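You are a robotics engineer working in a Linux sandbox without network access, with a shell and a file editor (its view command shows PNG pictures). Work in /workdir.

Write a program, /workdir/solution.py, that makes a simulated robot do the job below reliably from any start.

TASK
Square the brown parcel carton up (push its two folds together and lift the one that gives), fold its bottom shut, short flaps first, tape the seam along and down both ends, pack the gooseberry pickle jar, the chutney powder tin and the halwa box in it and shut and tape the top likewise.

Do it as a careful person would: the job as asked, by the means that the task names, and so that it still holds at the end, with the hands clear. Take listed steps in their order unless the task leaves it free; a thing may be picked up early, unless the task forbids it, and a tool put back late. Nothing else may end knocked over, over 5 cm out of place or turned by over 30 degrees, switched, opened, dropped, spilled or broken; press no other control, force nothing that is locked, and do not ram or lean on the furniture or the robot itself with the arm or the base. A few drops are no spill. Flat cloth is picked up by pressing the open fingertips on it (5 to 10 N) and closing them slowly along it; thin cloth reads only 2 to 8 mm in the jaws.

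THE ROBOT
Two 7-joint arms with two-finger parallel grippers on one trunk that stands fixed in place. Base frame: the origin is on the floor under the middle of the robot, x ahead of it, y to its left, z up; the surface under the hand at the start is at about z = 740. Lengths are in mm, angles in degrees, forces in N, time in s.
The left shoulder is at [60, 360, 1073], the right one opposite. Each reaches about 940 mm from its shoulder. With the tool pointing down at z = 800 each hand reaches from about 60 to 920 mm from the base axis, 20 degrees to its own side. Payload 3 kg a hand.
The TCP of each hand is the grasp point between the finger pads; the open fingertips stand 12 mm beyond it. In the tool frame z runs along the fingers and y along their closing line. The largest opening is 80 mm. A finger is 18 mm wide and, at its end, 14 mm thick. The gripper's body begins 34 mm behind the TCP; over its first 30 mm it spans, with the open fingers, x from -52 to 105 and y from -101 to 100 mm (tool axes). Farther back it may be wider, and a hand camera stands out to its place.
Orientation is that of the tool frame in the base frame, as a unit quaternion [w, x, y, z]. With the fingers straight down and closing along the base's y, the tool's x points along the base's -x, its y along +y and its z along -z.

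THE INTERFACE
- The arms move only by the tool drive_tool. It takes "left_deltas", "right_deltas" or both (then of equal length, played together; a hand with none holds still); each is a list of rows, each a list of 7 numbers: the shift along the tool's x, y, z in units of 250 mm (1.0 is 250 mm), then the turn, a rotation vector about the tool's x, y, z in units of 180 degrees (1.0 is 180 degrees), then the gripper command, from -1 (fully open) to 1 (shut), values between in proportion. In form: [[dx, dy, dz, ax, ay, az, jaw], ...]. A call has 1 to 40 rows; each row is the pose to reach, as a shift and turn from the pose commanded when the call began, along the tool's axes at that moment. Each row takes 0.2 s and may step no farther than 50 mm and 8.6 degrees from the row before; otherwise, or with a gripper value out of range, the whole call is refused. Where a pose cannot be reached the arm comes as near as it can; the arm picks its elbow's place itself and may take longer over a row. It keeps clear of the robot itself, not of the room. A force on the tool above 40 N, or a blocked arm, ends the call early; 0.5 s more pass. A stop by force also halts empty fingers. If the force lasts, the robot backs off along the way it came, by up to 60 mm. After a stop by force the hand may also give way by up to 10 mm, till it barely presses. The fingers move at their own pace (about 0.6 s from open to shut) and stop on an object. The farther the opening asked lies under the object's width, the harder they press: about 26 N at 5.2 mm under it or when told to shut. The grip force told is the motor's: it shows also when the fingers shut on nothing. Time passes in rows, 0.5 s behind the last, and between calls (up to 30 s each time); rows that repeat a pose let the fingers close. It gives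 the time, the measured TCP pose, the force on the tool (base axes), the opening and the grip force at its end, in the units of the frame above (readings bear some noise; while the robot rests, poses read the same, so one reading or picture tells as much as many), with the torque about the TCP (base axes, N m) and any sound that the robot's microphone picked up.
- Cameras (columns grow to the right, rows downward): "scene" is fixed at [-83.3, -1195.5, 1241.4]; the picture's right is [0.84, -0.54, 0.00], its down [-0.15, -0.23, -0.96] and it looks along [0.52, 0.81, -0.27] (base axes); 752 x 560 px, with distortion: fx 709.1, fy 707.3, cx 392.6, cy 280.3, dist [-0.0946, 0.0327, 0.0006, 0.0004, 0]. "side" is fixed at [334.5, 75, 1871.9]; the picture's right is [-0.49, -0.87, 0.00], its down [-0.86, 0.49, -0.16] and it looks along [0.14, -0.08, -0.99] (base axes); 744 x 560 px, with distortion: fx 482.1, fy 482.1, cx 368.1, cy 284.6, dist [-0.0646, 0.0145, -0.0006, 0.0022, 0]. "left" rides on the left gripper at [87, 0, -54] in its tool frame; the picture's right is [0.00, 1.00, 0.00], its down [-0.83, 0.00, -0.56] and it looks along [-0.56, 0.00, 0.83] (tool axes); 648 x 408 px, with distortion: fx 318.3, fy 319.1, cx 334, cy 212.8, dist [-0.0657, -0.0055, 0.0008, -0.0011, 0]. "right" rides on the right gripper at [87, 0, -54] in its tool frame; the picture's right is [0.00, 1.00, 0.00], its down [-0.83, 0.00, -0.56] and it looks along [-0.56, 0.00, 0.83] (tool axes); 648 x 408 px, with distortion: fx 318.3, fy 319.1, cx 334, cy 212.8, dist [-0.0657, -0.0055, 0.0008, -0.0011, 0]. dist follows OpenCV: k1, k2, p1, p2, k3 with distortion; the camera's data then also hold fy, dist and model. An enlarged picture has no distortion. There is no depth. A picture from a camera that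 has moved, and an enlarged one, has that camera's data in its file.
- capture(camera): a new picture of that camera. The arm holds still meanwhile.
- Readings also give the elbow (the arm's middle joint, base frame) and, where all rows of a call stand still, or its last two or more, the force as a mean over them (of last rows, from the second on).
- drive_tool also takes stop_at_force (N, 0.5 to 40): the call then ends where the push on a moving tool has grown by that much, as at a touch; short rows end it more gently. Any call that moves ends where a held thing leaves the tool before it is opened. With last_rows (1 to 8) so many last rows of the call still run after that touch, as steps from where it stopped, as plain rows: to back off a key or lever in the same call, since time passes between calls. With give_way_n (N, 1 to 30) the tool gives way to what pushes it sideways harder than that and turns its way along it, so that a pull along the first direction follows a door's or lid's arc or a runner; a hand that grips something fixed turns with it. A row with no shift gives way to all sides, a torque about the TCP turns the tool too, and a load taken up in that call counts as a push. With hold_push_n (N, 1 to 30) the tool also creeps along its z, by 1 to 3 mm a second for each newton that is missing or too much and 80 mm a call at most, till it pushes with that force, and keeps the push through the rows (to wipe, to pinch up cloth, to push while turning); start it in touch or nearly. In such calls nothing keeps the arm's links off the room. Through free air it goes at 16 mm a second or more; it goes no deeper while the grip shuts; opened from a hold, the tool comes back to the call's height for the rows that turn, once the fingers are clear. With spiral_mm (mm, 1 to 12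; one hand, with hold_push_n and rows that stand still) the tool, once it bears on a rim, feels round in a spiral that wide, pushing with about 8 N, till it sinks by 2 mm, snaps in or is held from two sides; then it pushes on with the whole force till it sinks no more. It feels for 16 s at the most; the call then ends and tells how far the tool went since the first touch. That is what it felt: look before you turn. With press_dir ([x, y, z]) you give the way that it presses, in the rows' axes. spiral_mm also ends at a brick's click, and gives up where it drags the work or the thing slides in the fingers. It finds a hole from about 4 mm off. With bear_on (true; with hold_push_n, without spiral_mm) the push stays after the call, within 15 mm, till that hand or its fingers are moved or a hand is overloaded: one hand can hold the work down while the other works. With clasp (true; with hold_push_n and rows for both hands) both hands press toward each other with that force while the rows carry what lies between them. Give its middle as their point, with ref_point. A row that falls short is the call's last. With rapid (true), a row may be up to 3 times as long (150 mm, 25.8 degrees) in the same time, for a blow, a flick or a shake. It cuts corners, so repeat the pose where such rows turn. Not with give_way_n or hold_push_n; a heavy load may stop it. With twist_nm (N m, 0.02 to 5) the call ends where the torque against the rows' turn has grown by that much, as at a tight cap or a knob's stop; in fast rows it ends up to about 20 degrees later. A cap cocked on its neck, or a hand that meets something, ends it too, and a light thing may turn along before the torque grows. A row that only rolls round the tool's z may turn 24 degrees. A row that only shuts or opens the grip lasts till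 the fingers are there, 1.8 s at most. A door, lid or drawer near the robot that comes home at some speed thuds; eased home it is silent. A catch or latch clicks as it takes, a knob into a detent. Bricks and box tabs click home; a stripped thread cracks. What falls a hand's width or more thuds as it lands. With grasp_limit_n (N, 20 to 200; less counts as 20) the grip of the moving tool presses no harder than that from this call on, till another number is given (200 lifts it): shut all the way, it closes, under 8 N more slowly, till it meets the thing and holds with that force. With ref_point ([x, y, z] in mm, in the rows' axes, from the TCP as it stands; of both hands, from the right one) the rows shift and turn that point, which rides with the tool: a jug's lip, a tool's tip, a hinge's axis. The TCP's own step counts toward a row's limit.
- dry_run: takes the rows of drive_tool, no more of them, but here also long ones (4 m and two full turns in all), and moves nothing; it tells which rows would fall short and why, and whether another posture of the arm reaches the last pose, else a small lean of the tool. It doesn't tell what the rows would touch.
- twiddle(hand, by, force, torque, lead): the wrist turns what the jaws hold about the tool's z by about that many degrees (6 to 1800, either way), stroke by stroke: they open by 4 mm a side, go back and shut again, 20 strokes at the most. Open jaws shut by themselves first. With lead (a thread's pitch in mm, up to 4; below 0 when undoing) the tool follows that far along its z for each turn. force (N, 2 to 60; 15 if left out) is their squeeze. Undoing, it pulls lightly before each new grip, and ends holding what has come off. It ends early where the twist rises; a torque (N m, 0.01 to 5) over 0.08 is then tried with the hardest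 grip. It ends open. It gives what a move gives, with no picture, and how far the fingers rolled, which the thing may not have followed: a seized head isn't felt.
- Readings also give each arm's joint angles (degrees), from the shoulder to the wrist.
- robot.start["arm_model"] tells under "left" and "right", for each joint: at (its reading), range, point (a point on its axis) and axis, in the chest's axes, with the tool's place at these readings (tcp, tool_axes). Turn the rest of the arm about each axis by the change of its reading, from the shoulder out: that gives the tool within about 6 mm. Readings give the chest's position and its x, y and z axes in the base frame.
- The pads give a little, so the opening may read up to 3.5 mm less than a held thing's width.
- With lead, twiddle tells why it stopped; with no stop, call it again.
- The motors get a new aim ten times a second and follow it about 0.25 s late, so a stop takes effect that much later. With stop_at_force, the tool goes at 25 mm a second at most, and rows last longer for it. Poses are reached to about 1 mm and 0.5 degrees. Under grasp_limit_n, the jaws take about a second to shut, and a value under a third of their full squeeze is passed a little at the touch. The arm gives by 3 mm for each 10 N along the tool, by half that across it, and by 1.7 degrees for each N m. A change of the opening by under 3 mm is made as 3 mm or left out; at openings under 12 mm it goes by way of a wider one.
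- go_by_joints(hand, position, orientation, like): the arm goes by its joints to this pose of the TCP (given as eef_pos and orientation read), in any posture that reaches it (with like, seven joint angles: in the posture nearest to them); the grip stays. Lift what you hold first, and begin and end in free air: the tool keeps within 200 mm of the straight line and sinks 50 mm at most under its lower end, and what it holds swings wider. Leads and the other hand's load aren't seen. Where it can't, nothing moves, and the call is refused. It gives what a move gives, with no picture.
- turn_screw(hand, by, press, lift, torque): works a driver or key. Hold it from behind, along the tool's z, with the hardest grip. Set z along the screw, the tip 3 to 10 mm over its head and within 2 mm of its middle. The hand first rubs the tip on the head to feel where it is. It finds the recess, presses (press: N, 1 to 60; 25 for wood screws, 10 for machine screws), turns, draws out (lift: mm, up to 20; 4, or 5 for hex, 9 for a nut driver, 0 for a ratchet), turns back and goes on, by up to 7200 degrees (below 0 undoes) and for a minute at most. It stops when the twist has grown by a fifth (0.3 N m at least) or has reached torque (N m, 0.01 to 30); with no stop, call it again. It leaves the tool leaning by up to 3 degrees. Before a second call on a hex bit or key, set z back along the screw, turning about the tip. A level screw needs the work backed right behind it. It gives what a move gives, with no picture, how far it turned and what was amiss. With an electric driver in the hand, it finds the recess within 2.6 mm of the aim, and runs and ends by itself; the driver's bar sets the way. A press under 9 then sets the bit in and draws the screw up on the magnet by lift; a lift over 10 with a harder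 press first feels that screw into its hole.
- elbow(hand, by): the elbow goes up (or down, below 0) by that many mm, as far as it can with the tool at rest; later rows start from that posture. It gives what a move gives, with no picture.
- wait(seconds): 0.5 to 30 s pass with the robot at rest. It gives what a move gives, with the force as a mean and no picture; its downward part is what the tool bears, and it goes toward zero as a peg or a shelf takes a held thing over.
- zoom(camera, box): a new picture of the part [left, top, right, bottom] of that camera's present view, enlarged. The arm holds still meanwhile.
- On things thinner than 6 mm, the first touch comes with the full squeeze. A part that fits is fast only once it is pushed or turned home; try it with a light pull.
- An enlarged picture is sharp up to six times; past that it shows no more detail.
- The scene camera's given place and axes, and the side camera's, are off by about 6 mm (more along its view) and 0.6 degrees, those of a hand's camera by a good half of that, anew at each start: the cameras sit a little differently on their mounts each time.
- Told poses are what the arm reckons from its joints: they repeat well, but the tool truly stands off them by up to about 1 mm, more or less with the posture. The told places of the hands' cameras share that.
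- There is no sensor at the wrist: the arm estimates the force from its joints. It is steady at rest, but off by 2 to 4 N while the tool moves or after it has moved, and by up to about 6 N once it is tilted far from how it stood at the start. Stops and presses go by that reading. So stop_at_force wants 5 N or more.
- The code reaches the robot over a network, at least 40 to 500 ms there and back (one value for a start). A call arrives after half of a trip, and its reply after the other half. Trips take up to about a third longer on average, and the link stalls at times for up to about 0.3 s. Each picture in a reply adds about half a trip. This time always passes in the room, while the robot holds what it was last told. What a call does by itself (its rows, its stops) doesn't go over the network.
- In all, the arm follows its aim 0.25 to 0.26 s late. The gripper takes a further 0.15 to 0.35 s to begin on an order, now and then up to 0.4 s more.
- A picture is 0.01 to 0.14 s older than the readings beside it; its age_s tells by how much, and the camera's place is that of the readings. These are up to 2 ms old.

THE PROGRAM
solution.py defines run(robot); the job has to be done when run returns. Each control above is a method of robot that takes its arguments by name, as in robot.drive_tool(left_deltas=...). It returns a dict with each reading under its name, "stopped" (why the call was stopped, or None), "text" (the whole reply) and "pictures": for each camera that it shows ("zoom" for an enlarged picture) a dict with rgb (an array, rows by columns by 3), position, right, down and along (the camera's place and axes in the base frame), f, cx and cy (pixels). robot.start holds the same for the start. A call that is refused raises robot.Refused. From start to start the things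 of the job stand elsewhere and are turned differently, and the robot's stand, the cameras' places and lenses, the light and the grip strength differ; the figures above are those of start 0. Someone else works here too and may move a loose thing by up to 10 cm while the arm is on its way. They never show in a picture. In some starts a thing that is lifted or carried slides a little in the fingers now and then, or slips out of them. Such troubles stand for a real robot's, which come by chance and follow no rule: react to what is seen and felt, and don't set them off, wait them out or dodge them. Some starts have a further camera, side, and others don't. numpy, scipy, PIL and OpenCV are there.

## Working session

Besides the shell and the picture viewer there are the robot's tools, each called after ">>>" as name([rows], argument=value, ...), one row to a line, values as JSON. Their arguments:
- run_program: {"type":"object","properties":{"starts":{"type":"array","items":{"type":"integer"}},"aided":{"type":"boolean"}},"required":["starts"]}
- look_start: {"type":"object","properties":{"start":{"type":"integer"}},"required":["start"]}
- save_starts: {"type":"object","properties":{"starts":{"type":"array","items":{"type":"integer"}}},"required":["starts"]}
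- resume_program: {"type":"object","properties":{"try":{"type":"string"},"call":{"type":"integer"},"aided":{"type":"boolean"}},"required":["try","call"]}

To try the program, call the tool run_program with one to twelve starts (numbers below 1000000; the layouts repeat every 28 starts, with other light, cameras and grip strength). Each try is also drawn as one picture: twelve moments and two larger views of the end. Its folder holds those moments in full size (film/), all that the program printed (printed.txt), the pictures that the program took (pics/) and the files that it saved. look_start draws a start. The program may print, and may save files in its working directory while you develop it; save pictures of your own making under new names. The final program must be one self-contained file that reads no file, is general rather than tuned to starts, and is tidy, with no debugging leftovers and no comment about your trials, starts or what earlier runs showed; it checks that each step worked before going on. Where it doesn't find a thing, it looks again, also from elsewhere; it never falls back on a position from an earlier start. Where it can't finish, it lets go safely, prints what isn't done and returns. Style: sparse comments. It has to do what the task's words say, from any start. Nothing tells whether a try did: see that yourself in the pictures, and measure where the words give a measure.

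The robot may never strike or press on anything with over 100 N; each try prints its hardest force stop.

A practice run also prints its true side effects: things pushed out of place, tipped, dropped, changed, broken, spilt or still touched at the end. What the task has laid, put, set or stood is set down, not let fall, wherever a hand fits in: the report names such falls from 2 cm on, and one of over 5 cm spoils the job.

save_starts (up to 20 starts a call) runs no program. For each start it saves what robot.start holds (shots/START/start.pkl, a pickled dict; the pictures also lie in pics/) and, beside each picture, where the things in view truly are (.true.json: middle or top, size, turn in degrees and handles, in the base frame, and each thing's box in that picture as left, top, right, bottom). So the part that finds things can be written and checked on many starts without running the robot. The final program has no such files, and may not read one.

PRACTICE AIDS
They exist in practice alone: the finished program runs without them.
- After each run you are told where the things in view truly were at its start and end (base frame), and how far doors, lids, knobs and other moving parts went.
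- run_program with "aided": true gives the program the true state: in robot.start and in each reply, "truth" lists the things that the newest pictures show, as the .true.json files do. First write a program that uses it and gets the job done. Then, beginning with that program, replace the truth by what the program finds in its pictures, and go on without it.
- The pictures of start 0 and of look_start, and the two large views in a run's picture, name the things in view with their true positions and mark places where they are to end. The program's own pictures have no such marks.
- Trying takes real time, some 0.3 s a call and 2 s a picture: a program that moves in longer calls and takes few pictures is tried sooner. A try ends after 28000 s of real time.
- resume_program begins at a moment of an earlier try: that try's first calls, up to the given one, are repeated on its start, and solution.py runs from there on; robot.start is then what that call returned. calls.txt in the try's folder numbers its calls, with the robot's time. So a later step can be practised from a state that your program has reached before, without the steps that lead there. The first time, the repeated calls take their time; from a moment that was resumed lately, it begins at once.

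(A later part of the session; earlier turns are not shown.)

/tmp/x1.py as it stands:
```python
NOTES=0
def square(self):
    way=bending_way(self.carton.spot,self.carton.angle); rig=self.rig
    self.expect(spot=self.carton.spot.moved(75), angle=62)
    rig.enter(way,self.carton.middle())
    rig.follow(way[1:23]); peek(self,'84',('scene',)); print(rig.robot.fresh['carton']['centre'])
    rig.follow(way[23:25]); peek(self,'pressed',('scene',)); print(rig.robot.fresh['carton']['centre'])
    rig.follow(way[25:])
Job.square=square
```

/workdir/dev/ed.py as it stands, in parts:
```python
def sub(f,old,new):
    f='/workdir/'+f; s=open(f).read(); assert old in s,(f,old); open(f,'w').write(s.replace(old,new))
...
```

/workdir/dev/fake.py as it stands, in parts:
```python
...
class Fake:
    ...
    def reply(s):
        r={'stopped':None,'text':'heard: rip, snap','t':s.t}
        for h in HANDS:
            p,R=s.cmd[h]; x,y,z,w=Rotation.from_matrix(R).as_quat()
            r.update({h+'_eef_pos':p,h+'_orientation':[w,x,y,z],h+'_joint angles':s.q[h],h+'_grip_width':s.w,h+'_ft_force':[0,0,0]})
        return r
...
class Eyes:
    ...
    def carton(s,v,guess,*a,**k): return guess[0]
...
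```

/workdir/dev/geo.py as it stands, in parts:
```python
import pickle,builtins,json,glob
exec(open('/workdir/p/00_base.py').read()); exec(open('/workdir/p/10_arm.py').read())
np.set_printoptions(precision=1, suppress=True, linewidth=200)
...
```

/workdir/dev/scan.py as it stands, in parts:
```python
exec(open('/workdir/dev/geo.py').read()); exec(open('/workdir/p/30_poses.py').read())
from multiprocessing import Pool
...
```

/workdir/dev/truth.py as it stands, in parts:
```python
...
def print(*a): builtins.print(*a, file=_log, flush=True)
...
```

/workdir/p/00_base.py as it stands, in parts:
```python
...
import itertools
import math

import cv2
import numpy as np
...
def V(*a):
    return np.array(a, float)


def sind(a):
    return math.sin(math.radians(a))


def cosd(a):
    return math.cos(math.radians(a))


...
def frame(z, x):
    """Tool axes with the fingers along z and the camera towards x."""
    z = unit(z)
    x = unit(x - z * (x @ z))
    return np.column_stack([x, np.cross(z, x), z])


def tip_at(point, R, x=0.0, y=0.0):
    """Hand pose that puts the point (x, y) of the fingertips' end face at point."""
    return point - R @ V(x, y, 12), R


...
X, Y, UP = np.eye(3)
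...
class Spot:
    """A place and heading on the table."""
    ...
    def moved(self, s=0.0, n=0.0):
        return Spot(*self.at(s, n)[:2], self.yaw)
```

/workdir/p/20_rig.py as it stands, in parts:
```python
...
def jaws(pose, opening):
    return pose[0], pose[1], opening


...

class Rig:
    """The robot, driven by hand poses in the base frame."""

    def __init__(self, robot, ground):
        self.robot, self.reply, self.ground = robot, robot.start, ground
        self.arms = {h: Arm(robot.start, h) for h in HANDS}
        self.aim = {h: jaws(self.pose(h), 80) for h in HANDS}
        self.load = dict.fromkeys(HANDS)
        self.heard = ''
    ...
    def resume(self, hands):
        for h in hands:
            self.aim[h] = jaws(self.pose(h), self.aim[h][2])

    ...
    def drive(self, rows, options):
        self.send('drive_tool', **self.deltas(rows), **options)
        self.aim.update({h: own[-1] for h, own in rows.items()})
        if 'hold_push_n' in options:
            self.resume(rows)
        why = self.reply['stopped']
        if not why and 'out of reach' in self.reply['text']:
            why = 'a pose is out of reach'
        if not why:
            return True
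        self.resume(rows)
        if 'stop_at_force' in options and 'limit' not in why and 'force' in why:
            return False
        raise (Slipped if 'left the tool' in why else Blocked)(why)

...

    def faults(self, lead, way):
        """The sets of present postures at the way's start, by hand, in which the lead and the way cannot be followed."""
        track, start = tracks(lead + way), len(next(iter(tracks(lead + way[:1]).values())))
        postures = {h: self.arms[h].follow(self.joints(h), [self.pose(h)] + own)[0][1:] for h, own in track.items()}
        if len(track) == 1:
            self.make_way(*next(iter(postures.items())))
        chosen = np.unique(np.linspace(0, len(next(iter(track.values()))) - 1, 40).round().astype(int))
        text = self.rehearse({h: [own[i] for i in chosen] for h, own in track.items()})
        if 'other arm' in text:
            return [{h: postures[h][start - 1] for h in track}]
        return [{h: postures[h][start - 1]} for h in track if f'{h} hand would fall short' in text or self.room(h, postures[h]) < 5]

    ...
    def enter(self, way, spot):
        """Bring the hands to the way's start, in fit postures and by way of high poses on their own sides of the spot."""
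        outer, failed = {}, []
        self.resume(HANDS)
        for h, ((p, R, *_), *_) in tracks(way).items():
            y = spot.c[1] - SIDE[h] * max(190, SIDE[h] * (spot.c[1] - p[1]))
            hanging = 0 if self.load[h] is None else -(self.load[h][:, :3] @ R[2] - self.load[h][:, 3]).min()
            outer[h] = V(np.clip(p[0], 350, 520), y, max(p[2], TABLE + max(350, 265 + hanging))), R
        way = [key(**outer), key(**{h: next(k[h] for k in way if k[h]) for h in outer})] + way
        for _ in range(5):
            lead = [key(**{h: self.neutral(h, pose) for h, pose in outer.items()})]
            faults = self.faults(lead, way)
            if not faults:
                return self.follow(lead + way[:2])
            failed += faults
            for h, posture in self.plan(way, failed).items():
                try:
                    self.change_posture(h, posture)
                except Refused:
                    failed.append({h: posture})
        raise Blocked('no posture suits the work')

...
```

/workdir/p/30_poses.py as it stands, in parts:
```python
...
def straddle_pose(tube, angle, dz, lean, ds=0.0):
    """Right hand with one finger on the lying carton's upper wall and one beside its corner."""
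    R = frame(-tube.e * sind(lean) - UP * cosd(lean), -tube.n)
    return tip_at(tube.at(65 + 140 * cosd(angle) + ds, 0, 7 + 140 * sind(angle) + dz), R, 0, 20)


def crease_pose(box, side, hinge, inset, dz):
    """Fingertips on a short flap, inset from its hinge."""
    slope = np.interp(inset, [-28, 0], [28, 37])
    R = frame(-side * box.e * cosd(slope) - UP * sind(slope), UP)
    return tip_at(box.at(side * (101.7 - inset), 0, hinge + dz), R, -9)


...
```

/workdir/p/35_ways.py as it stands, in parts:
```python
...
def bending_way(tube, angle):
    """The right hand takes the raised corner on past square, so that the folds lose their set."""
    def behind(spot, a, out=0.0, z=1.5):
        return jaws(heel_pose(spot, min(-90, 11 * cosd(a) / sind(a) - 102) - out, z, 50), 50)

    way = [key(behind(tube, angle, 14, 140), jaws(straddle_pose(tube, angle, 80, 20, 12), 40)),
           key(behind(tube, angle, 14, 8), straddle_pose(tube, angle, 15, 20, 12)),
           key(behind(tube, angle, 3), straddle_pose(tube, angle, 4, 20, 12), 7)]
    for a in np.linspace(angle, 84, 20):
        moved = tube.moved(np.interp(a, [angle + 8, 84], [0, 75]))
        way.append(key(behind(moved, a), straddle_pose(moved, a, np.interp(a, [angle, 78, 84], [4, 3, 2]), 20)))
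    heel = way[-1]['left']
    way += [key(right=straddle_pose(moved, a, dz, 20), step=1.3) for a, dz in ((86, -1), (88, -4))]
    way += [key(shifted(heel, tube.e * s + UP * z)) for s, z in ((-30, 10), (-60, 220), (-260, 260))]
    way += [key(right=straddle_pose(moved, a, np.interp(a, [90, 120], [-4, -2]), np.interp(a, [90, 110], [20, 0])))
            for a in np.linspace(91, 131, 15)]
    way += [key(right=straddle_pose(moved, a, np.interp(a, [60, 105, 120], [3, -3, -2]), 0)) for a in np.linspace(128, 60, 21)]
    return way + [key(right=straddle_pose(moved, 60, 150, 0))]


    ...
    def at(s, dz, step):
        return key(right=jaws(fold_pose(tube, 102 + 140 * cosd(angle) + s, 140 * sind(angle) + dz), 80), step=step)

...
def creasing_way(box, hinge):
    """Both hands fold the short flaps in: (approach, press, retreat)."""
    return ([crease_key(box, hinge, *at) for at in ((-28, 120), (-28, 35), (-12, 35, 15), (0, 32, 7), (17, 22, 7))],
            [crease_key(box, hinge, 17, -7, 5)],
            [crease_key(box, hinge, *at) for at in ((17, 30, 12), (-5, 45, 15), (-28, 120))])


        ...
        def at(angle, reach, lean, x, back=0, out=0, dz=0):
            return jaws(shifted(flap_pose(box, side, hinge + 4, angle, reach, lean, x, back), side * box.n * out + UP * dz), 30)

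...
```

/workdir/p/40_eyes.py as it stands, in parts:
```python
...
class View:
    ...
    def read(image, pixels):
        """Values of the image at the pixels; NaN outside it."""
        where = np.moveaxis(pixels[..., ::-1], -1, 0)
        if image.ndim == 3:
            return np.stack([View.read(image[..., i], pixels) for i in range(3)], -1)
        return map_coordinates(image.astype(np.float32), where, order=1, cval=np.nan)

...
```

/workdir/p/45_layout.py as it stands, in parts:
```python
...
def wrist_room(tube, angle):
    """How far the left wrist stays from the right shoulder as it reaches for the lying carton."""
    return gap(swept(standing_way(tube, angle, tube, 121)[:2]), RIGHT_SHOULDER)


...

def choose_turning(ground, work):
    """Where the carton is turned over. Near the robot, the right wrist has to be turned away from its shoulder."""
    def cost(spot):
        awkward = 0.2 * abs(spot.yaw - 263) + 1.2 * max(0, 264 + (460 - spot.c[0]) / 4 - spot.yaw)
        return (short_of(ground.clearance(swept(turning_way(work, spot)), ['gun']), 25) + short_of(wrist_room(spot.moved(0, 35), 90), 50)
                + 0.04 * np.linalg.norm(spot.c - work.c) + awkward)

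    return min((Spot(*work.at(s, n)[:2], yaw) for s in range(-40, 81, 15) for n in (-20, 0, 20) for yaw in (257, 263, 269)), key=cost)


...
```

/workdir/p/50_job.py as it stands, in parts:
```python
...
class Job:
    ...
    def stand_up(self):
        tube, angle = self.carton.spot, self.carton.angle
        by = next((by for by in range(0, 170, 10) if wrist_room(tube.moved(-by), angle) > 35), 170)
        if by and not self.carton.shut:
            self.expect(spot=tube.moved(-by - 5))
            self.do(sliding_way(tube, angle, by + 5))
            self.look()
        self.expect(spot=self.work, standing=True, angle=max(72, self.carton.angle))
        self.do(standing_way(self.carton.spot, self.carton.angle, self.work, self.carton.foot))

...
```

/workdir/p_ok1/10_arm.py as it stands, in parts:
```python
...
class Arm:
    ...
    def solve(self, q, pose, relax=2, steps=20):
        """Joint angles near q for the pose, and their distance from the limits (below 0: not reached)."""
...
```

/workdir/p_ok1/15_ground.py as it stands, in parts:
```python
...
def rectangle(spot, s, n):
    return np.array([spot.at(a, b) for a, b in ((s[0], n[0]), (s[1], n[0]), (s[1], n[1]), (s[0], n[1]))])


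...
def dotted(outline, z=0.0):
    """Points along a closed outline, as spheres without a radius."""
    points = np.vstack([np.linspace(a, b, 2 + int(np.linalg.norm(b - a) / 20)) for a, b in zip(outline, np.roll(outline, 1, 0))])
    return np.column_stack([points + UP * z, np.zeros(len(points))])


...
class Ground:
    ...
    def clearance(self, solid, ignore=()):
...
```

```bash
cd /workdir; cat runs/091_start29/log.txt | cut -c1-220
```

```text
== 2 square the carton #34 t0 real0
  #38 84 (66.1,4.1,0.1) th77 bb=0 bt=0 fb=0 ft=0 lb=0 lt=0 rb=-0 rt=-0 L[ 0.9 13.9  7.1] 50 R[-1.2 -7.4 15.4] 40
[442.0, -279.0, 742.0]
   #39 t94 drive  10 L[0.5 4.3 3.5] 50 R[ 0.5 -2.1  3. ] 40  stopped in row 10 (right hand): the force on the tool passed its limit at 42 N (the readin
Interrupted: stopped in row 10 (right hand): the force on the tool passed its limit at 42 N (the readings are from after the stop); the commanded pose is now the measured one
  #46 fit (442.2,-245.5,269.0) th35 ly s4 l6 q0.99 from(42.6,-3.6,0.2) err(0.4,-1.0,-0.4) true th34 ly bb=0 lb=0 rb=-0
  #50 84 (69.5,4.3,0.1) th79 bb=0 bt=0 fb=0 ft=0 lb=0 lt=0 rb=-0 rt=-0 L[-0.2 16.7  4.5] 50 R[-0.2 -6.8 18.6] 40
[445.0, -315.0, 742.0]
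   #51 t123 drive  10 L[0.1 4.2 3. ] 50 R[ 1.8 -1.5  4.4] 40  stopped in row 10 (right hand): the force on the tool passed its limit at 46 N (the readin
Interrupted: stopped in row 10 (right hand): the force on the tool passed its limit at 46 N (the readings are from after the stop); the commanded pose is now the measured one
  #58 fit (446.7,-278.9,268.2) th35 ly s0 l2 q0.97 from(41.8,-4.6,0.8) err(0.5,-1.2,-0.2) true th34 ly bb=0 lb=0 rb=-0
  #62 84 (66.2,3.6,0.2) th77 bb=0 bt=0 fb=0 ft=0 lb=0 lt=0 rb=-0 rt=-0 L[-1.  16.9  5.9] 50 R[ 0.5 -8.  17.8] 41
[448.0, -345.0, 742.0]
   #63 t151 drive  10 L[-1.2  5.5  2.9] 50 R[ 1.3 -2.5  5.2] 41  stopped in row 10 (right hand): the force on the tool passed its limit at 40 N (the readin
Interrupted: stopped in row 10 (right hand): the force on the tool passed its limit at 40 N (the readings are from after the stop); the commanded pose is now the measured one
  #70 fit (447.4,-308.7,269.8) th43 ly s-1 l-2 q0.95 from(45.2,-2.9,-1.6) err(0.1,-0.8,-0.1) true th42 ly bb=0 bt=0 lb=-0 rb=-0
  #74 84 (76.3,1.8,0.1) th84 bb=0 bt=0 fb=0 lb=-0 lt=0 rb=-0 rt=-0 L[0.3 4.6 3.4] 50 R[ 0.6 -3.3  1.1] 40
[449.0, -385.0, 743.0]
  #76 pressed (76.0,2.1,0.1) th87 bb=0 bt=0 fb=0 lb=-0 lt=0 rb=-0 rt=-0 L[0.2 8.7 2.1] 50 R[-2.8 -9.8 12.9] 41
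[449.0, -385.0, 742.0]
  #83 fit (441.8,-368.8,273.6) th65 ly s1 l1 q1.00 from(15.1,4.5,-3.7) err(0.7,-0.5,-0.3) true th64 ly bb=0 bt=0 lb=-0 lt=0 rb=-0
== 3 stand the carton on its top #83 t199 real138
  #92 fit (430.8,-193.1,273.4) th70 ly s1 l1 q0.97 from(1.1,0.1,0.1) err(0.7,-0.7,-0.2) true th70 ly bb=0 bt=0 lb=-0 lt=0 rb=-0
  #104 fit (464.1,-108.2,237.8) th66 up s-0 l-1 q0.93 from(3.7,-2.5,0.2) err(0.5,0.6,-0.1) true th66 up bb=0 fb=0 lb=-0 rb=-0
== 4 fold the short bottom flaps #104 t250 real190
   #105 dry right hand would fall short: row 12, 13, 14, 15, 23 (row 12: joint 4 at its end (1 is at the shoulder); short by 42.0 mm and 0.0 degrees; another posture of the arm reaches the last pose)
   #106 t256 go_by right 0 L[ 1.  -0.8  1.7] 40 R[-0.1  0.5  1. ] 80   q[  3. -54. -13. 160.  65.  49.  75.]
   #107 dry right hand would fall short: row 9, 10, 11, 12, 20 (row 9: joint 4 at its end (1 is at the shoulder); short by 44.0 mm and 0.0 degrees; another posture of the arm reaches the last pose)
   #108 t258 go_by right 0 L[ 0.4 -0.4  1.3] 40 R[ 0.5 -0.9  1.4] 80   q[-13. -52.   1. 160.  73.  61.  70.]
   #109 dry right hand would fall short: row 9, 10, 11, 20 (row 9: joint 4 at its end (1 is at the shoulder); short by 41.0 mm and 0.0 degrees; another posture of the arm reaches the last pose)
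   #110 t260 go_by right 0 L[1.3 0.1 1.3] 40 R[0.6 0.1 1. ] 80   q[-26. -53.  12. 160.  78.  71.  68.]
   #111 dry right hand would fall short: row 9, 10, 11, 12, 20 (row 9: joint 4 at its end (1 is at the shoulder); short by 42.0 mm and 0.0 degrees; another posture of the arm reaches the last pose)
   #112 dry right hand would fall short: row 9, 10, 11, 12, 20 (row 9: joint 4 at its end (1 is at the shoulder); short by 42.0 mm and 0.0 degrees; another posture of the arm reaches the last pose)
   #113 t262 go_by right 0 L[ 0.7 -0.2  1.2] 40 R[0.4 1.  2.1] 80   q[-13. -52.   1. 160.  73.  61.  70.]
Interrupted: no posture suits the work
  #120 fit (464.1,-108.0,237.9) th66 up s-0 l-1 q0.93 from(0.2,0.1,-0.1) err(0.2,0.5,-0.0) true th66 up bb=0 fb=0 lb=-0 rb=-0
   #121 dry right hand would fall short: row 12, 13, 14 (row 12: joint 4 at its end (1 is at the shoulder); short by 34.0 mm and 0.0 degrees; another posture of the arm reaches the last pose)
   #122 t278 go_by right 0 L[-1.5  0.4  1.5] 54 R[-0.8 -0.1  1.3] 80   q[  3. -54. -12. 160.  65.  50.  74.]
   #123 dry right hand would fall short: row 9, 10, 11, 20 (row 9: joint 4 at its end (1 is at the shoulder); short by 41.0 mm and 0.0 degrees; another posture of the arm reaches the last pose)
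   #124 t281 go_by right 0 L[-0.9  0.6  1.2] 54 R[ 0.3 -0.9  2. ] 80   q[-26. -53.  12. 160.  79.  71.  67.]
   #125 dry right hand would fall short: row 9, 10, 11, 20 (row 9: joint 4 at its end (1 is at the shoulder); short by 34.0 mm and 0.0 degrees; another posture of the arm reaches the last pose)
   #126 dry right hand would fall short: row 9, 10, 11, 20 (row 9: joint 4 at its end (1 is at the shoulder); short by 34.0 mm and 0.0 degrees; another posture of the arm reaches the last pose)
   #127 t284 go_by right 0 L[-1.  -0.1  0.5] 54 R[-1.2 -0.2  1.4] 80   q[-13. -52.   1. 160.  73.  61.  70.]
   #128 dry right hand would fall short: row 9, 10, 11 (row 9: joint 4 at its end (1 is at the shoulder); short by 42.0 mm and 0.0 degrees; another posture of the arm reaches the last pose)
   #129 t286 go_by right 0 L[-0.2  0.1  0.7] 54 R[-0.5 -0.3  1.2] 80   q[  3. -54. -13. 160.  65.  49.  74.]
Interrupted: no posture suits the work
  #136 fit (464.1,-107.9,237.8) th66 up s-0 l-1 q0.93 from(0.1,0.0,0.1) err(0.1,0.5,-0.1) true th66 up bb=0 fb=0 lb=-0 rb=-0 rt=0
   #137 dry right hand would fall short: row 12, 13, 14, 15, 23 (row 12: joint 4 at its end (1 is at the shoulder); short by 42.0 mm and 0.0 degrees; another posture of the arm reaches the last pose)
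   #138 t302 go_by right 0 L[1.  0.7 1.1] 68 R[-0.7  0.   1.9] 80   q[-13. -52.   1. 160.  73.  61.  70.]
   #139 dry right hand would fall short: row 9, 10, 11, 12, 20 (row 9: joint 4 at its end (1 is at the shoulder); short by 44.0 mm and 0.0 degrees; another posture of the arm reaches the last pose)
   #140 t304 go_by right 0 L[0.8 0.6 1.8] 68 R[-0.4 -0.4  2.1] 80   q[-26. -53.  12. 160.  79.  70.  67.]
   #141 dry right hand would fall short: row 9, 10, 11, 12, 20 (row 9: joint 4 at its end (1 is at the shoulder); short by 41.0 mm and 0.0 degrees; another posture of the arm reaches the last pose)
   #142 dry right hand would fall short: row 9, 10, 11, 12, 20 (row 9: joint 4 at its end (1 is at the shoulder); short by 41.0 mm and 0.0 degrees; another posture of the arm reaches the last pose)
   #143 t307 go_by right 0 L[ 0.6 -0.1  1.9] 68 R[0.2 0.6 1.2] 80   q[-13. -52.   1. 160.  73.  61.  70.]
   #144 dry right hand would fall short: row 9, 10, 11, 20 (row 9: joint 4 at its end (1 is at the shoulder); short by 44.0 mm and 0.0 degrees; another posture of the arm reaches the last pose)
   #145 t309 go_by right 0 L[0.8 0.2 1.8] 68 R[0.6 0.7 1.9] 80   q[  3. -54. -13. 160.  65.  49.  74.]
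Interrupted: no posture suits the work
  #152 fit (463.9,-107.6,237.9) th66 up s-0 l-1 q0.92 from(0.1,0.3,-0.1) err(0.0,0.1,-0.0) true th66 up bb=0 fb=0 lb=-0 rb=-0
   #153 dry right hand would fall short: row 12, 13, 14, 15, 23 (row 12: joint 4 at its end (1 is at the shoulder); short by 42.0 mm and 0.0 degrees; another posture of the arm reaches the last pose)
   #154 t325 go_by right 0 L[ 0.6 -0.3  0.6] 80 R[-0.2 -0.3  0.9] 80   q[-13. -52.   1. 160.  73.  61.  70.]
   #155 dry right hand would fall short: row 9, 10, 11 (row 9: joint 4 at its end (1 is at the shoulder); short by 34.0 mm and 0.0 degrees; another posture of the arm reaches the last pose)
   #156 t327 go_by right 0 L[ 1.  -0.2  0.7] 80 R[ 0.3 -1.8  0.2] 80   q[-26. -53.  12. 160.  78.  71.  67.]
   #157 dry right hand would fall short: row 9, 10, 11, 12, 20 (row 9: joint 4 at its end (1 is at the shoulder); short by 42.0 mm and 0.0 degrees; another posture of the arm reaches the last pose)
   #158 dry right hand would fall short: row 9, 10, 11, 12, 20 (row 9: joint 4 at its end (1 is at the shoulder); short by 42.0 mm and 0.0 degrees; another posture of the arm reaches the last pose)
   #159 t330 go_by right 0 L[ 0.9 -0.4  1.6] 80 R[-0.2 -0.9  0.1] 80   q[-13. -52.   1. 160.  73.  61.  70.]
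   #160 dry right hand would fall short: row 9, 10, 11, 12 (row 9: joint 4 at its end (1 is at the shoulder); short by 42.0 mm and 0.0 degrees; another posture of the arm reaches the last pose)
   #161 t332 go_by right 0 L[0.5 0.8 1.1] 80 R[-0.4  0.8  1.5] 80   q[  3. -54. -13. 160.  65.  49.  74.]
Interrupted: no posture suits the work
  #168 fit (463.9,-107.7,237.9) th66 up s-0 l-1 q0.92 from(-0.1,-0.0,0.0) err(0.1,0.1,-0.0) true th66 up bb=0 fb=0 lb=-0 rb=-0
   #169 dry right hand would fall short: row 12, 13, 14, 15, 23 (row 12: joint 4 at its end (1 is at the shoulder); short by 42.0 mm and 0.0 degrees; another posture of the arm reaches the last pose)
   #170 t347 go_by right 0 L[1.  0.3 0.1] 80 R[-1.1  0.3  0.2] 80   q[-13. -52.   1. 160.  73.  61.  70.]
   #171 dry right hand would fall short: row 9, 10, 11, 12, 20 (row 9: joint 4 at its end (1 is at the shoulder); short by 42.0 mm and 0.0 degrees; another posture of the arm reaches the last pose)
   #172 t349 go_by right 0 L[ 0.5 -0.4  1. ] 80 R[-0.6 -1.8  1.2] 80   q[-26. -53.  12. 160.  79.  70.  67.]
   #173 dry right hand would fall short: row 9, 10, 11, 12, 20 (row 9: joint 4 at its end (1 is at the shoulder); short by 41.0 mm and 0.0 degrees; another posture of the arm reaches the last pose)
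   #174 dry right hand would fall short: row 9, 10, 11, 12, 20 (row 9: joint 4 at its end (1 is at the shoulder); short by 41.0 mm and 0.0 degrees; another posture of the arm reaches the last pose)
   #175 t352 go_by right 0 L[ 0.5 -0.4  0.9] 80 R[-1.5  0.4  0.7] 80   q[-13. -52.   1. 160.  73.  61.  70.]
   #176 dry right hand would fall short: row 9, 10, 11 (row 9: joint 4 at its end (1 is at the shoulder); short by 43.0 mm and 0.0 degrees; another posture of the arm reaches the last pose)
   #177 t354 go_by right 0 L[-0.5 -0.6  0.7] 80 R[-0.4 -0.4  0.4] 80   q[  3. -54. -12. 160.  65.  49.  74.]
Interrupted: no posture suits the work
  #184 fit (464.0,-108.0,237.9) th65 up s-0 l-1 q0.92 from(-0.2,-0.2,0.0) err(0.3,0.4,-0.1) true th66 up bb=0 fb=0 lb=-0 rb=-0 rt=0
Traceback (most recent call last):
  File "solution.py", line 1805, in run
    print(f'== {i} {name} #{px.n} t{px.t:.0f} real{time.time()-t0:.0f}'); job.perform(step,test)
                                                                          ~~~~~~~~~~~^^^^^^^^^^^
  File "solution.py", line 1427, in perform
    raise Failed(f'it did not work in {TRIES} tries')
<run_path>.Failed: it did not work in 5 tries

== end #184 t364 real305
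```

```bash
cd /workdir; export OMP_NUM_THREADS=1; grep -n -A4 "def crease_pose" p_ok1/30*; cat > /tmp/t4.py <<'EOF'
exec(open('/workdir/dev/fake.py').read().split("if __name__")[0])
r=Fake(1); job=Job(r); rig=job.rig; r.job=job
def cp(box,side,hinge,inset,dz,slope):
    R = frame(-side * box.e * cosd(slope) - UP * sind(slope), UP)
    return tip_at(box.at(side * (101.7 - inset), 0, hinge + dz), R, -9)
def best(h,pose):
    A=rig.arms[h]; seeds = V(0, 0, 20, 120, 0, 70, -20) + np.random.default_rng(1).normal(size=(30, 7)) * V(40, 35, 40, 20, 60, 25, 90)
    o=[A.solve(np.clip(s,A.low,A.high),pose,relax=25,steps=40) for s in seeds]
    return max([m for q,m in o if q[5]>10 and q[4]>0]+[-99]),max([m for q,m in o if q[5]>10 and q[4]<0]+[-99])
def one(a):
    box=Spot(*a); out=[]
    for hinge in(168,99):
      for inset,dz in((-28,120),(-28,35),(17,22)):
        out.append(f'{a} h{hinge} {inset},{dz}: '+'  '.join('%3.0f/%3.0f'%best('right',cp(box,1,hinge,inset,dz,s)) for s in(15,28,37,45,55)))
    return '\n'.join(out)
with Pool(2) as p:
    for o in p.imap(one,[(460,-110,238),(480,-130,235),(500,-100,232),(460,-130,246)]): builtins.print(o,flush=True)
EOF
python3 /tmp/t4.py
```

```text
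20:def crease_pose(box, side, hinge, inset, dz):
21-    """Fingertips on a short flap, inset from its hinge."""
22-    R = frame(-side * box.e * cosd(37) - UP * sind(37), UP)
23-    return tip_at(box.at(side * (101.7 - inset), 0, hinge + dz), R, -9)
24-
(460, -110, 238) h168 -28,120:  -6/-61   -5/ -6    1/  0    4/  3    8/  7
(460, -110, 238) h168 -28,35:  -0/-33    3/-63    3/  4    3/  3    5/  5
(460, -110, 238) h168 17,22:   6/-12   10/-44   11/ 13   12/ 12   11/ 11
(460, -110, 238) h99 -28,120:  -2/-40    2/-71    2/  2    2/  2    5/  5
(460, -110, 238) h99 -28,35:   3/ -9    4/-24    7/-52    9/ 11   10/  9
(460, -110, 238) h99 17,22:   9/  2   10/ 14   13/ 19   15/ 17   17/ 16
(480, -130, 235) h168 -28,120:   0/-53    0/  0    2/  2    5/  4    9/  9
(480, -130, 235) h168 -28,35:   1/-29    4/-58    5/  5    4/  4    6/  6
(480, -130, 235) h168 17,22:   7/ -7   11/-43   13/ 15   13/ 13   13/ 13
(480, -130, 235) h99 -28,120:   1/-34    4/-64    4/  4    4/  4    6/  6
(480, -130, 235) h99 -28,35:   4/ -6    6/-22    8/-50   10/ 13   11/ 11
(480, -130, 235) h99 17,22:  10/  2   11/ 14   13/ 20   16/ 19   18/ 18
(500, -100, 232) h168 -28,120:   6/-52    7/  7    6/  6    8/  8   12/ 12
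(500, -100, 232) h168 -28,35:   5/-20    9/ 13   12/ 12   10/ 10   10/ 10
(500, -100, 232) h168 17,22:  10/  2   15/ 19   17/ 18   19/ 18   18/ 17
(500, -100, 232) h99 -28,120:   4/-26    9/ 12   10/ 11    9/  9   10/ 10
(500, -100, 232) h99 -28,35:   5/ -2    9/ 15   11/ 16   14/ 15   16/ 15
(500, -100, 232) h99 17,22:  13/  0   15/ 10   18/ 20   22/ 23   24/ 22
(460, -130, 246) h168 -28,120:   3/-23    5/  0    7/  5    9/  7   12/ 10
(460, -130, 246) h168 -28,35:   5/-12    5/ -9    5/  0    6/  6    8/  8
(460, -130, 246) h168 17,22:   9/ -6    9/-40   10/ 10   11/ 11   12/ 13
(460, -130, 246) h99 -28,120:   4/-16    4/ -7    5/  1    6/  6    8/  8
(460, -130, 246) h99 -28,35:   9/  0    8/-19    9/  1    9/  9   10/ 10
(460, -130, 246) h99 17,22:  13/  1   12/-25   13/-48   15/-70   16/ 16
```

```bash
cd /workdir; grep -rhi "out of reach" runs/*/log.txt runs/*/printed.txt 2>/dev/null | cut -c1-400 | sort | uniq | head -8; grep -rh "fall short" runs/0[789]*/log.txt | grep -o "(row [0-9]*: [^;]*; short by [0-9.]* mm and [0-9.]* deg" | sed 's/(row [0-9]*: //' | sort | uniq -c | sort -rn | head -40
```

```text
<run_path>.Blocked: a pose is out of reach
Interrupted: a pose is out of reach
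left hand out of reach, approached as far as the arm can: row 1 (row 1: the arm would meet the o
left hand out of reach, approached as far as the arm can: row 1 (row 1: the arm would meet the oth
left hand out of reach, approached as far as the arm can: row 11 (row 11: the arm would meet the other 
left hand out of reach, approached as far as the arm can: row 3 (row 3: the arm would meet the o
left hand out of reach, approached as far as the arm can: row 9 (row 9: the arm would meet the other ar
     25 joint 4 at its end (1 is at the shoulder); short by 45.0 mm and 0.0 deg
     16 joint 2, 7 at its end (1 is at the shoulder); short by 2.0 mm and 20.0 deg
     11 joint 4 at its end (1 is at the shoulder); short by 42.0 mm and 0.0 deg
     10 the arm would meet the other arm; short by 0.0 mm and 86.0 deg
     10 joint 2, 7 at its end (1 is at the shoulder); short by 1.0 mm and 20.0 deg
      7 the arm would meet the other arm; short by 11.0 mm and 0.0 deg
      6 joint 4 at its end (1 is at the shoulder); short by 41.0 mm and 0.0 deg
      4 joint 4 at its end (1 is at the shoulder); short by 34.0 mm and 0.0 deg
      3 the arm would meet the other arm; short by 17.0 mm and 2.0 deg
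      3 the arm would meet the other arm; short by 14.0 mm and 0.0 deg
      3 joint 4 at its end (1 is at the shoulder); short by 44.0 mm and 0.0 deg
      2 the arm would meet the robot's body; short by 7.0 mm and 0.0 deg
      2 the arm would meet the other arm; short by 61.0 mm and 0.0 deg
      2 the arm would meet the other arm; short by 23.0 mm and 0.0 deg
      2 the arm is stretched; short by 11.0 mm and 0.0 deg
      2 joint 7 at its end (1 is at the shoulder); short by 0.0 mm and 162.0 deg
      2 joint 3, 7 at its end (1 is at the shoulder); short by 76.0 mm and 5.0 deg
      2 joint 3, 7 at its end (1 is at the shoulder); short by 66.0 mm and 4.0 deg
      2 joint 2, 7 at its end (1 is at the shoulder); short by 2.0 mm and 11.0 deg
      1 the arm would meet the other arm; short by 98.0 mm and 2.0 deg
      1 the arm would meet the other arm; short by 98.0 mm and 0.0 deg
      1 the arm would meet the other arm; short by 9.0 mm and 0.0 deg
      1 the arm would meet the other arm; short by 74.0 mm and 0.0 deg
      1 the arm would meet the other arm; short by 64.0 mm and 0.0 deg
      1 the arm would meet the other arm; short by 63.0 mm and 0.0 deg
      1 the arm would meet the other arm; short by 6.0 mm and 0.0 deg
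      1 the arm would meet the other arm; short by 57.0 mm and 0.0 deg
      1 the arm would meet the other arm; short by 49.0 mm and 0.0 deg
      1 the arm would meet the other arm; short by 39.0 mm and 1.0 deg
      1 the arm would meet the other arm; short by 38.0 mm and 0.0 deg
      1 the arm would meet the other arm; short by 35.0 mm and 0.0 deg
      1 the arm would meet the other arm; short by 29.0 mm and 1.0 deg
      1 the arm would meet the other arm; short by 24.0 mm and 0.0 deg
      1 the arm would meet the other arm; short by 22.0 mm and 0.0 deg
      1 the arm would meet the other arm; short by 20.0 mm and 0.0 deg
      1 the arm would meet the other arm; short by 17.0 mm and 5.0 deg
      1 the arm would meet the other arm; short by 15.0 mm and 0.0 deg
      1 the arm would meet the other arm; short by 13.0 mm and 0.0 deg
      1 the arm would meet the other arm; short by 12.0 mm and 0.0 deg
      1 the arm would meet the other arm; short by 103.0 mm and 0.0 deg
```

```bash
cd /workdir; export OMP_NUM_THREADS=1; cat > /tmp/t5.py <<'EOF'
exec(open('/workdir/dev/fake.py').read().split("if __name__")[0])
import re
for f in sorted(glob.glob('/workdir/runs/0[89]*/log.txt')):
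    last=None; step=None; o=[]
    for l in open(f):
        if l.startswith('=='):
            step=l.split()[1]
            if step in('3','8') and last: o.append(f'\n  {step}: {last}')
        m=re.search(r'fit \(([-\d.]+),([-\d.]+),([-\d.]+)\) th(\d+) (ly|up).* q([\d.]+)',l)
        if m and float(m[6])>.7:
            last=f'({float(m[1]):.0f},{float(m[2]):.0f},{float(m[3]):.0f},{m[4]}) wr{wrist_room(Spot(*map(float,m.groups()[:3])),float(m[4])):.0f}' if m[5]=='ly' else 'up'
            if step in('3','8'): o.append(last)
        m=re.search(r'dry .*other arm; short by (\d+)',l)
        if m and step in('3','8'): o.append('X'+m[1])
    if o and any('wr' in x and int(x.split('wr')[1])<90 for x in o): builtins.print(f.split('/')[-2],' '.join(o))
EOF
python3 /tmp/t5.py
```

```text
086_start1 
  3: (450,-309,270,65) wr-102 (449,-178,270,70) wr-2 X22 X20 X24 X23 X23 (450,-177,270,70) wr-2 (450,-143,270,69) wr30 up up
086_start12 
  3: (458,-385,267,64) wr-92 X0 (465,-250,267,70) wr-44 X11 X11 X13 X11 X14 (465,-250,267,70) wr-44 (468,-178,267,70) wr20 up
086_start26 
  3: (563,-320,270,62) wr-12 (562,-226,270,70) wr19 up
088_start29 
  3: (434,-354,274,63) wr-89 (420,-196,274,70) wr-47 X14 X11 X14 X11 X15 (420,-195,275,70) wr-47 (410,-81,275,70) wr61 up
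088_start30 
  3: (525,-303,272,63) wr-44 (521,-159,272,70) wr34 up 
  8: (566,-226,258,93) wr96 up
088_start36 
  3: (590,-153,270,63) wr83 up 
  8: (602,-95,264,93) wr193 up
091_start29 
  3: (442,-369,274,65) wr-84 (431,-193,273,70) wr-38 up
```

```bash
cd /workdir; cat > /tmp/e4.py <<'EOF'
exec(open('dev/ed.py').read())
f='p/30_poses.py'
sub(f,"return tip_at(tube.at(65 + 140 * cosd(angle) + ds, 0, 7 + 140 * sind(angle) + dz), R, 0, 20)","return tip_at(tube.at(50 + 140 * cosd(angle) + ds, 0, 7 + 140 * sind(angle) + dz), R, 0, 28)")
sub(f,"    slope = np.interp(inset, [-28, 0], [28, 37])\n","    slope = np.interp(dz, [33, 35, 120], [37, 42, 55])\n")
f='p/35_ways.py'
sub(f,"jaws(straddle_pose(tube, angle, 80, 20, 12), 40))","jaws(straddle_pose(tube, angle, 80, 20, 12), 56))")
sub(f,"straddle_pose(moved, a, np.interp(a, [angle, 78, 84], [4, 3, 2]), 20)))","straddle_pose(moved, a, np.interp(a, [angle, 78, 84], [4, 3, 2]), 20, np.interp(a, [50, 70], [-3, 0]))))")
sub(f,"((-28, 120), (-28, 35), (-12, 35, 15), (0, 32, 7), (17, 22, 7))","((-30, 120), (-30, 35), (-12, 33, 15), (0, 32, 7), (17, 22, 7))")
sub(f,"((17, 30, 12), (-5, 45, 15), (-28, 120))","((17, 30, 12), (-5, 45, 15), (-30, 120))")
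f='p/45_layout.py'
sub(f,"def choose_turning(",'''def choose_slide(ground, tube, angle):
    """How far the lying carton is slid to the left before the left hand takes it."""
    def wanted(by):
        outline = dotted(rectangle(tube.moved(-by), (-110, 130), (-121, 121)), 3)
        return wrist_room(tube.moved(-by), angle) < 35 and ground.clearance(outline) > 15

    return next((by for by in range(0, 300, 10) if not wanted(by)), 300)


def choose_turning(''')
f='p/50_job.py'
sub(f,"by = next((by for by in range(0, 170, 10) if wrist_room(tube.moved(-by), angle) > 35), 170)\n        if by and not self.carton.shut:","by = choose_slide(self.ground, tube, angle)\n        if by > 10 and not self.carton.shut:")
f='p/20_rig.py'
sub(f,"class Rig:",'''def shortfall(text):
    """By how much, in mm, a reply says that poses are missed; a degree counts as 4 mm."""
    return max((float(mm) + 4 * float(deg) for mm, deg in re.findall(r'short by ([\\d.]+) mm and ([\\d.]+)', text)), default=math.inf)


class Rig:''')
sub(f,'''        if 'hold_push_n' in options:
            self.resume(rows)
        why = self.reply['stopped']
        if not why and 'out of reach' in self.reply['text']:
            why = 'a pose is out of reach'
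''','''        why, short = self.reply['stopped'], 'out of reach' in self.reply['text']
        if short or 'hold_push_n' in options:
            self.resume(rows)
        if short and shortfall(self.reply['text']) > 20:
            why = why or 'a pose is out of reach'
''')
sub(f,"    def faults(self, lead, way):","    def faults(self, lead, way, tolerance):")
sub(f,"        if 'other arm' in text:","        if shortfall(text) < tolerance:\n            text = ''\n        if 'other arm' in text:")
sub(f,"        for _ in range(5):\n            lead =","        for tolerance in (0, 0, 0, 8, 14, 20):\n            lead =")
sub(f,"self.faults(lead, way)","self.faults(lead, way, tolerance)")
sub('p/00_base.py',"import math\n","import math\nimport re\n")
EOF
python3 /tmp/e4.py; dev/mk.sh 4 0 088_start29 2 /tmp/x1.py
```

```text
1858 lines
call 34
```

>>> resume_program(try="runs/088_start29", call=34, aided=true)

```text
start 29: the program ran to its end; ended at 353 s after 141 calls; force stops 0; side effects: none; picture: runs/092_start29/film.png
truly, at the start (base frame, mm): brown parcel carton middle [392.0, -189.0, 742.0], turned -93.0 degrees; gooseberry pickle jar middle [596.0, 6.0, 782.0], turned -1.0 degrees; brown parcel carton inside top [347.0, -187.0, 813.0], turned -93.0 degrees; chutney powder tin middle [597.0, 96.0, 783.0], turned -1.0 degrees; halwa box middle [598.0, 186.0, 778.0], turned -1.0 degrees; brown parcel carton back top flap middle [472.0, -332.0, 751.0], turned to 0.0 degrees (shut 90.0, open 0.0); brown parcel carton right top flap middle [466.0, -362.0, 744.0], turned to -0.0 degrees (shut 90.0, open 0.0); brown parcel carton back wall middle [385.0, -328.0, 751.0], turned to 178.0 degrees (shut 90.0, open 0.0); brown parcel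 carton front top flap middle [478.0, -192.0, 742.0], turned to 0.0 degrees (shut 90.0, open 0.0); brown parcel carton right wall middle [384.0, -359.0, 744.0], turned to 2.0 degrees (shut 90.0, open 0.0); brown parcel carton left top flap middle [475.0, -162.0, 748.0], turned to 0.0 degrees (shut 90.0, open 0.0); food board middle [597.0, 96.0, 744.0], turned -1.0 degrees; brown parcel carton left wall middle [393.0, -158.0, 748.0], turned to 2.0 degrees (shut 90.0, open 0.0); brown parcel carton back bottom flap middle [299.0, -324.0, 751.0], turned to 0.0 degrees (shut 90.0, open 0.0); brown parcel carton right bottom flap middle [302.0, -355.0, 744.0], turned to -0.0 degrees (shut 90.0, open 0.0); blue tape gun middle [460.0, -538.0, 769.0], turned 10.0 degrees
truly, at the end (base frame, mm): brown parcel carton middle [390.0, -128.0, 861.0], turned -65.0 degrees; gooseberry pickle jar middle [596.0, 6.0, 782.0], turned -1.0 degrees; brown parcel carton inside top [455.0, -98.0, 906.0], turned -65.0 degrees; chutney powder tin middle [597.0, 96.0, 783.0], turned -1.0 degrees; halwa box middle [598.0, 186.0, 778.0], turned -1.0 degrees; brown parcel carton left bottom flap middle [421.0, -32.0, 938.0], turned to 34.4 degrees (shut 90.0, open 0.0); brown parcel carton front bottom flap middle [389.0, -129.0, 948.0], turned to -1.5 degrees (shut 90.0, open 0.0); brown parcel carton right bottom flap middle [495.0, -178.0, 938.0], turned to 33.4 degrees (shut 90.0, open 0.0); brown parcel carton back bottom flap middle [527.0, -81.0, 948.0], turned to -1.5 degrees (shut 90.0, open 0.0); brown parcel carton left wall middle [414.0, -13.0, 861.0], turned to 83.5 degrees (shut 90.0, open 0.0); brown parcel carton right wall middle [501.0, -197.0, 861.0], turned to 83.5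 degrees (shut 90.0, open 0.0); brown parcel carton back wall middle [526.0, -81.0, 861.0], turned to 96.5 degrees (shut 90.0, open 0.0); brown parcel carton left top flap middle [415.0, -13.0, 779.0], turned to 1.0 degrees (shut 90.0, open 0.0)
truly, parts that move: brown parcel carton back top flap turns from 90 (shut) to 0 (open) degrees: 0 at the start, -0.5 to 1.4 on the way, 1.1 at the end; brown parcel carton right top flap turns from 90 (shut) to 0 (open) degrees: -0 at the start, -0 to 0.1 on the way, 0.1 at the end; brown parcel carton back wall turns from 90 (shut) to 0 (open) degrees: 178 at the start, 93.6 to 178 on the way, 96.5 at the end; brown parcel carton front top flap turns from 90 (shut) to 0 (open) degrees: 0 at the start, -0.8 to 1.7 on the way, 0.6 at the end; brown parcel carton right wall turns from 90 (shut) to 0 (open) degrees: 2 at the start, 2 to 86.4 on the way, 83.5 at the end; brown parcel carton left top flap turns from 90 (shut) to 0 (open) degrees: 0 at the start, 0 to 1 on the way, 1 at the end; brown parcel carton left wall turns from 90 (shut) to 0 (open) degrees: 2 at the start, 2 to 86.4 on the way, 83.5 at the end; brown parcel carton back bottom flap turns from 90 (shut) to 0 (open) degrees: 0 at the start, -5.7 to 0.4 on the way, -1.5 at the end
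```

```bash
cd /workdir; cat runs/092_start29/log.txt | cut -c1-220 | head -50
```

```text
== 2 square the carton #34 t0 real0
  #38 84 (74.5,1.8,-0.3) th81 bb=0 bt=0 fb=0 ft=0 lb=0 lt=0 rb=-0 rt=-0 L[0.2 3.1 4.7] 50 R[ 0.8 -3.   0.7] 57
[440.0, -288.0, 744.0]
  #40 pressed (74.6,2.0,-0.2) th86 bb=0 bt=0 fb=0 ft=0 lb=0 lt=0 rb=-0 rt=-0 L[0.3 4.  3.9] 50 R[-1.4 -6.6 10.6] 58
[440.0, -288.0, 742.0]
  #47 fit (438.4,-294.2,269.2) th64 ly s0 l-2 q0.96 from(-6.1,-0.6,-0.0) err(1.0,-0.8,-0.1) true th64 ly bb=0 bt=0 lb=0 rb=-0
== 3 stand the carton on its top #47 t114 real39
  #56 fit (438.2,-140.4,269.2) th70 ly s1 l1 q0.99 from(-1.2,2.3,0.1) err(0.2,-1.1,-0.1) true th70 ly bb=0 bt=0 lb=0 lt=0 rb=-0 rt=-0
  #65 fit (463.0,-108.5,237.9) th65 up s-0 l-1 q0.92 from(2.8,-1.7,0.1) err(0.3,-0.0,0.0) true th66 up bb=0 fb=0 lb=0 rb=-0
== 4 fold the short bottom flaps #65 t159 real80
  #75 fit (462.2,-110.9,273.4) th53 up s1 l-2 q0.93 from(-2.4,0.9,-35.5) err(0.3,-0.9,-0.4) true th53 up bb=-1 fb=-1 lb=1 rb=2
   #79 t193 drive  6 L[-0.9  2.8 11.2] 0 R[ 0.6 -2.4  8. ] 0  stopped in row 5 (right hand): the force on the tool changed by as much as was asked; the 
   #81 t196 drive  6 L[-0.2  2.6 10.4] 0 R[ 0.7 -2.3  8. ] 0  stopped in row 5 (left hand): the force on the tool changed by as much as was asked; the c
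   #83 t199 drive  6 L[-0.7  6.4 10.7] 0 R[ 4.  -2.4  4.6] 0  stopped in row 5 (right hand): the force on the tool changed by as much as was asked; the 
   #85 t202 drive  6 L[1.  3.5 6. ] 0 R[ 1.7 -2.6  3.1] 0  stopped in row 5 (right hand): the force on the tool changed by as much as was asked; the 
   #87 t204 drive  6 L[-0.2  3.5  8.4] 0 R[ 1.2 -3.6  6.2] 0  stopped in row 5 (left hand): the force on the tool changed by as much as was asked; the c
   #89 t208 drive  6 L[0.2 4.3 7.2] 0 R[ 0.2 -1.4  6.3] 0  stopped in row 5 (left hand): the force on the tool changed by as much as was asked; the c
   #91 t211 drive  6 L[0.5 3.8 9.6] 0 R[-0.2 -2.8  7.5] 0  stopped in row 5 (right hand): the force on the tool changed by as much as was asked; the 
   #93 t214 drive  6 L[3.  3.2 8.1] 0 R[-0.5 -1.7  5.9] 0  stopped in row 5 (left hand): the force on the tool changed by as much as was asked; the c
  #100 fit (460.9,-110.3,279.1) th84 up s23 l-2 q0.77 from(0.9,1.2,-5.8) err(0.2,-0.6,-0.4) true th83 up bb=-2 fb=-2 lb=32 rb=33
  #100 fit (460.8,-109.7,279.1) th84 up s32 l-2 q0.91 from(30.3,16.8,10.2) err(-0.3,-0.5,-0.4) true th83 up bb=-2 fb=-2 lb=32 rb=33
   #104 t236 drive  6 L[-0.9  3.   8.4] 0 R[ 0.2 -1.4  5.8] 0  stopped in row 5 (right hand): the force on the tool changed by as much as was asked; the 
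   #106 t239 drive  6 L[ 1.4  2.8 10.7] 0 R[ 1.2 -2.1  5.2] 0  stopped in row 5 (left hand): the force on the tool changed by as much as was asked; the c
   #108 t242 drive  6 L[ 0.1  2.1 10.8] 0 R[ 0.6 -1.8  5. ] 0  stopped in row 5 (left hand): the force on the tool changed by as much as was asked; the c
   #110 t245 drive  6 L[0.  5.1 8.7] 0 R[ 1.8 -0.8  6.4] 0  stopped in row 5 (left hand): the force on the tool changed by as much as was asked; the c
   #112 t248 drive  6 L[-0.6  3.6 11.3] 0 R[-0.2 -3.4  7.4] 0  stopped in row 5 (left hand): the force on the tool changed by as much as was asked; the c
   #114 t251 drive  6 L[-0.3  5.7 10.1] 0 R[ 1.2 -2.   3.2] 0  stopped in row 5 (left hand): the force on the tool changed by as much as was asked; the c
   #116 t254 drive  6 L[-0.5  3.4  8.2] 0 R[ 2.9 -2.1  5.3] 0  stopped in row 4 (left hand): the force on the tool changed by as much as was asked; the c
   #118 t257 drive  6 L[ 0.   3.1 10.7] 0 R[ 0.9 -3.2  6.2] 0  stopped in row 5 (right hand): the force on the tool changed by as much as was asked; the 
  #125 fit (460.4,-108.3,284.5) th84 up s33 l-2 q0.91 from(1.5,0.1,-5.3) err(-0.2,-0.4,-0.3) true th84 up bb=-2 fb=-2 lb=34 lt=1 rb=33
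   #129 t279 drive  6 L[-1.1  4.1  8. ] 0 R[ 2.4 -2.1  2.5] 0  stopped in row 5 (left hand): the force on the tool changed by as much as was asked; the c
   #131 t282 drive  6 L[-1.6  2.3 10.8] 0 R[ 3.5 -1.6  5.4] 0  stopped in row 5 (left hand): the force on the tool changed by as much as was asked; the c
   #133 t285 drive  6 L[-2.3  4.1 11.5] 0 R[ 3.6 -1.9  3.7] 0  stopped in row 5 (left hand): the force on the tool changed by as much as was asked; the c
   #135 t288 drive  6 L[-1.3  3.1 10.1] 0 R[ 3.  -1.6  5.1] 0  stopped in row 5 (left hand): the force on the tool changed by as much as was asked; the c
   #137 t290 drive  6 L[ 0.2  3.1 10.1] 0 R[ 3.1 -2.4  4. ] 0  stopped in row 5 (left hand): the force on the tool changed by as much as was asked; the c
   #139 t293 drive  6 L[-1.   2.6 11.1] 0 R[ 3.5 -2.   2.7] 0  stopped in row 4 (left hand): the force on the tool changed by as much as was asked; the c
   #141 t296 drive  6 L[-0.9  3.9 11.6] 0 R[ 2.5 -1.4  4.4] 0  stopped in row 4 (left hand): the force on the tool changed by as much as was asked; the c
   #143 t299 drive  6 L[-1.4  2.7 12.6] 0 R[ 4.2 -2.1  5.6] 0  stopped in row 5 (right hand): the force on the tool changed by as much as was asked; the 
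  #150 fit (458.2,-106.8,289.4) th84 up s33 l-2 q0.93 from(2.2,1.6,-4.9) err(0.2,-0.2,-0.4) true th84 up bb=-2 fb=-2 lb=34 lt=1 rb=33
   #154 t322 drive  6 L[-0.4  1.8  7.9] 0 R[ 1.9 -1.6  2.9] 0  stopped in row 5 (right hand): the force on the tool changed by as much as was asked; the 
   #156 t325 drive  6 L[ 0.   1.1 10.8] 0 R[ 2.7 -0.1  5.8] 0  stopped in row 5 (right hand): the force on the tool changed by as much as was asked; the 
   #158 t328 drive  6 L[-0.9  2.4  8.2] 0 R[ 1.7 -2.7  1.6] 0  stopped in row 5 (left hand): the force on the tool changed by as much as was asked; the c
   #160 t330 drive  6 L[-1.1  2.4 11. ] 0 R[ 1.1 -0.5  5.3] 0  stopped in row 5 (right hand): the force on the tool changed by as much as was asked; the 
   #162 t334 drive  6 L[-0.8  0.7 11.3] 0 R[ 2.4 -3.   5. ] 0  stopped in row 5 (left hand): the force on the tool changed by as much as was asked; the c
   #164 t336 drive  6 L[-1.4  0.9 11.6] 0 R[ 2.2 -0.2  3.6] 0  stopped in row 5 (left hand): the force on the tool changed by as much as was asked; the c
   #166 t339 drive  6 L[0.9 2.7 7.3] 0 R[ 0.6 -1.6  4.1] 0  stopped in row 5 (left hand): the force on the tool changed by as much as was asked; the c
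   #168 t342 drive  6 L[0.6 1.9 8.8] 0 R[ 2.5 -0.9  4.5] 0  stopped in row 5 (left hand): the force on the tool changed by as much as was asked; the c
  #175 fit (457.5,-105.1,295.2) th84 up s33 l-2 q0.95 from(1.8,-0.1,-5.8) err(0.1,-0.1,-0.2) true th84 up bb=-2 fb=-2 lb=34 lt=1 rb=33
Traceback (most recent call last):
  File "solution.py", line 1822, in run
```

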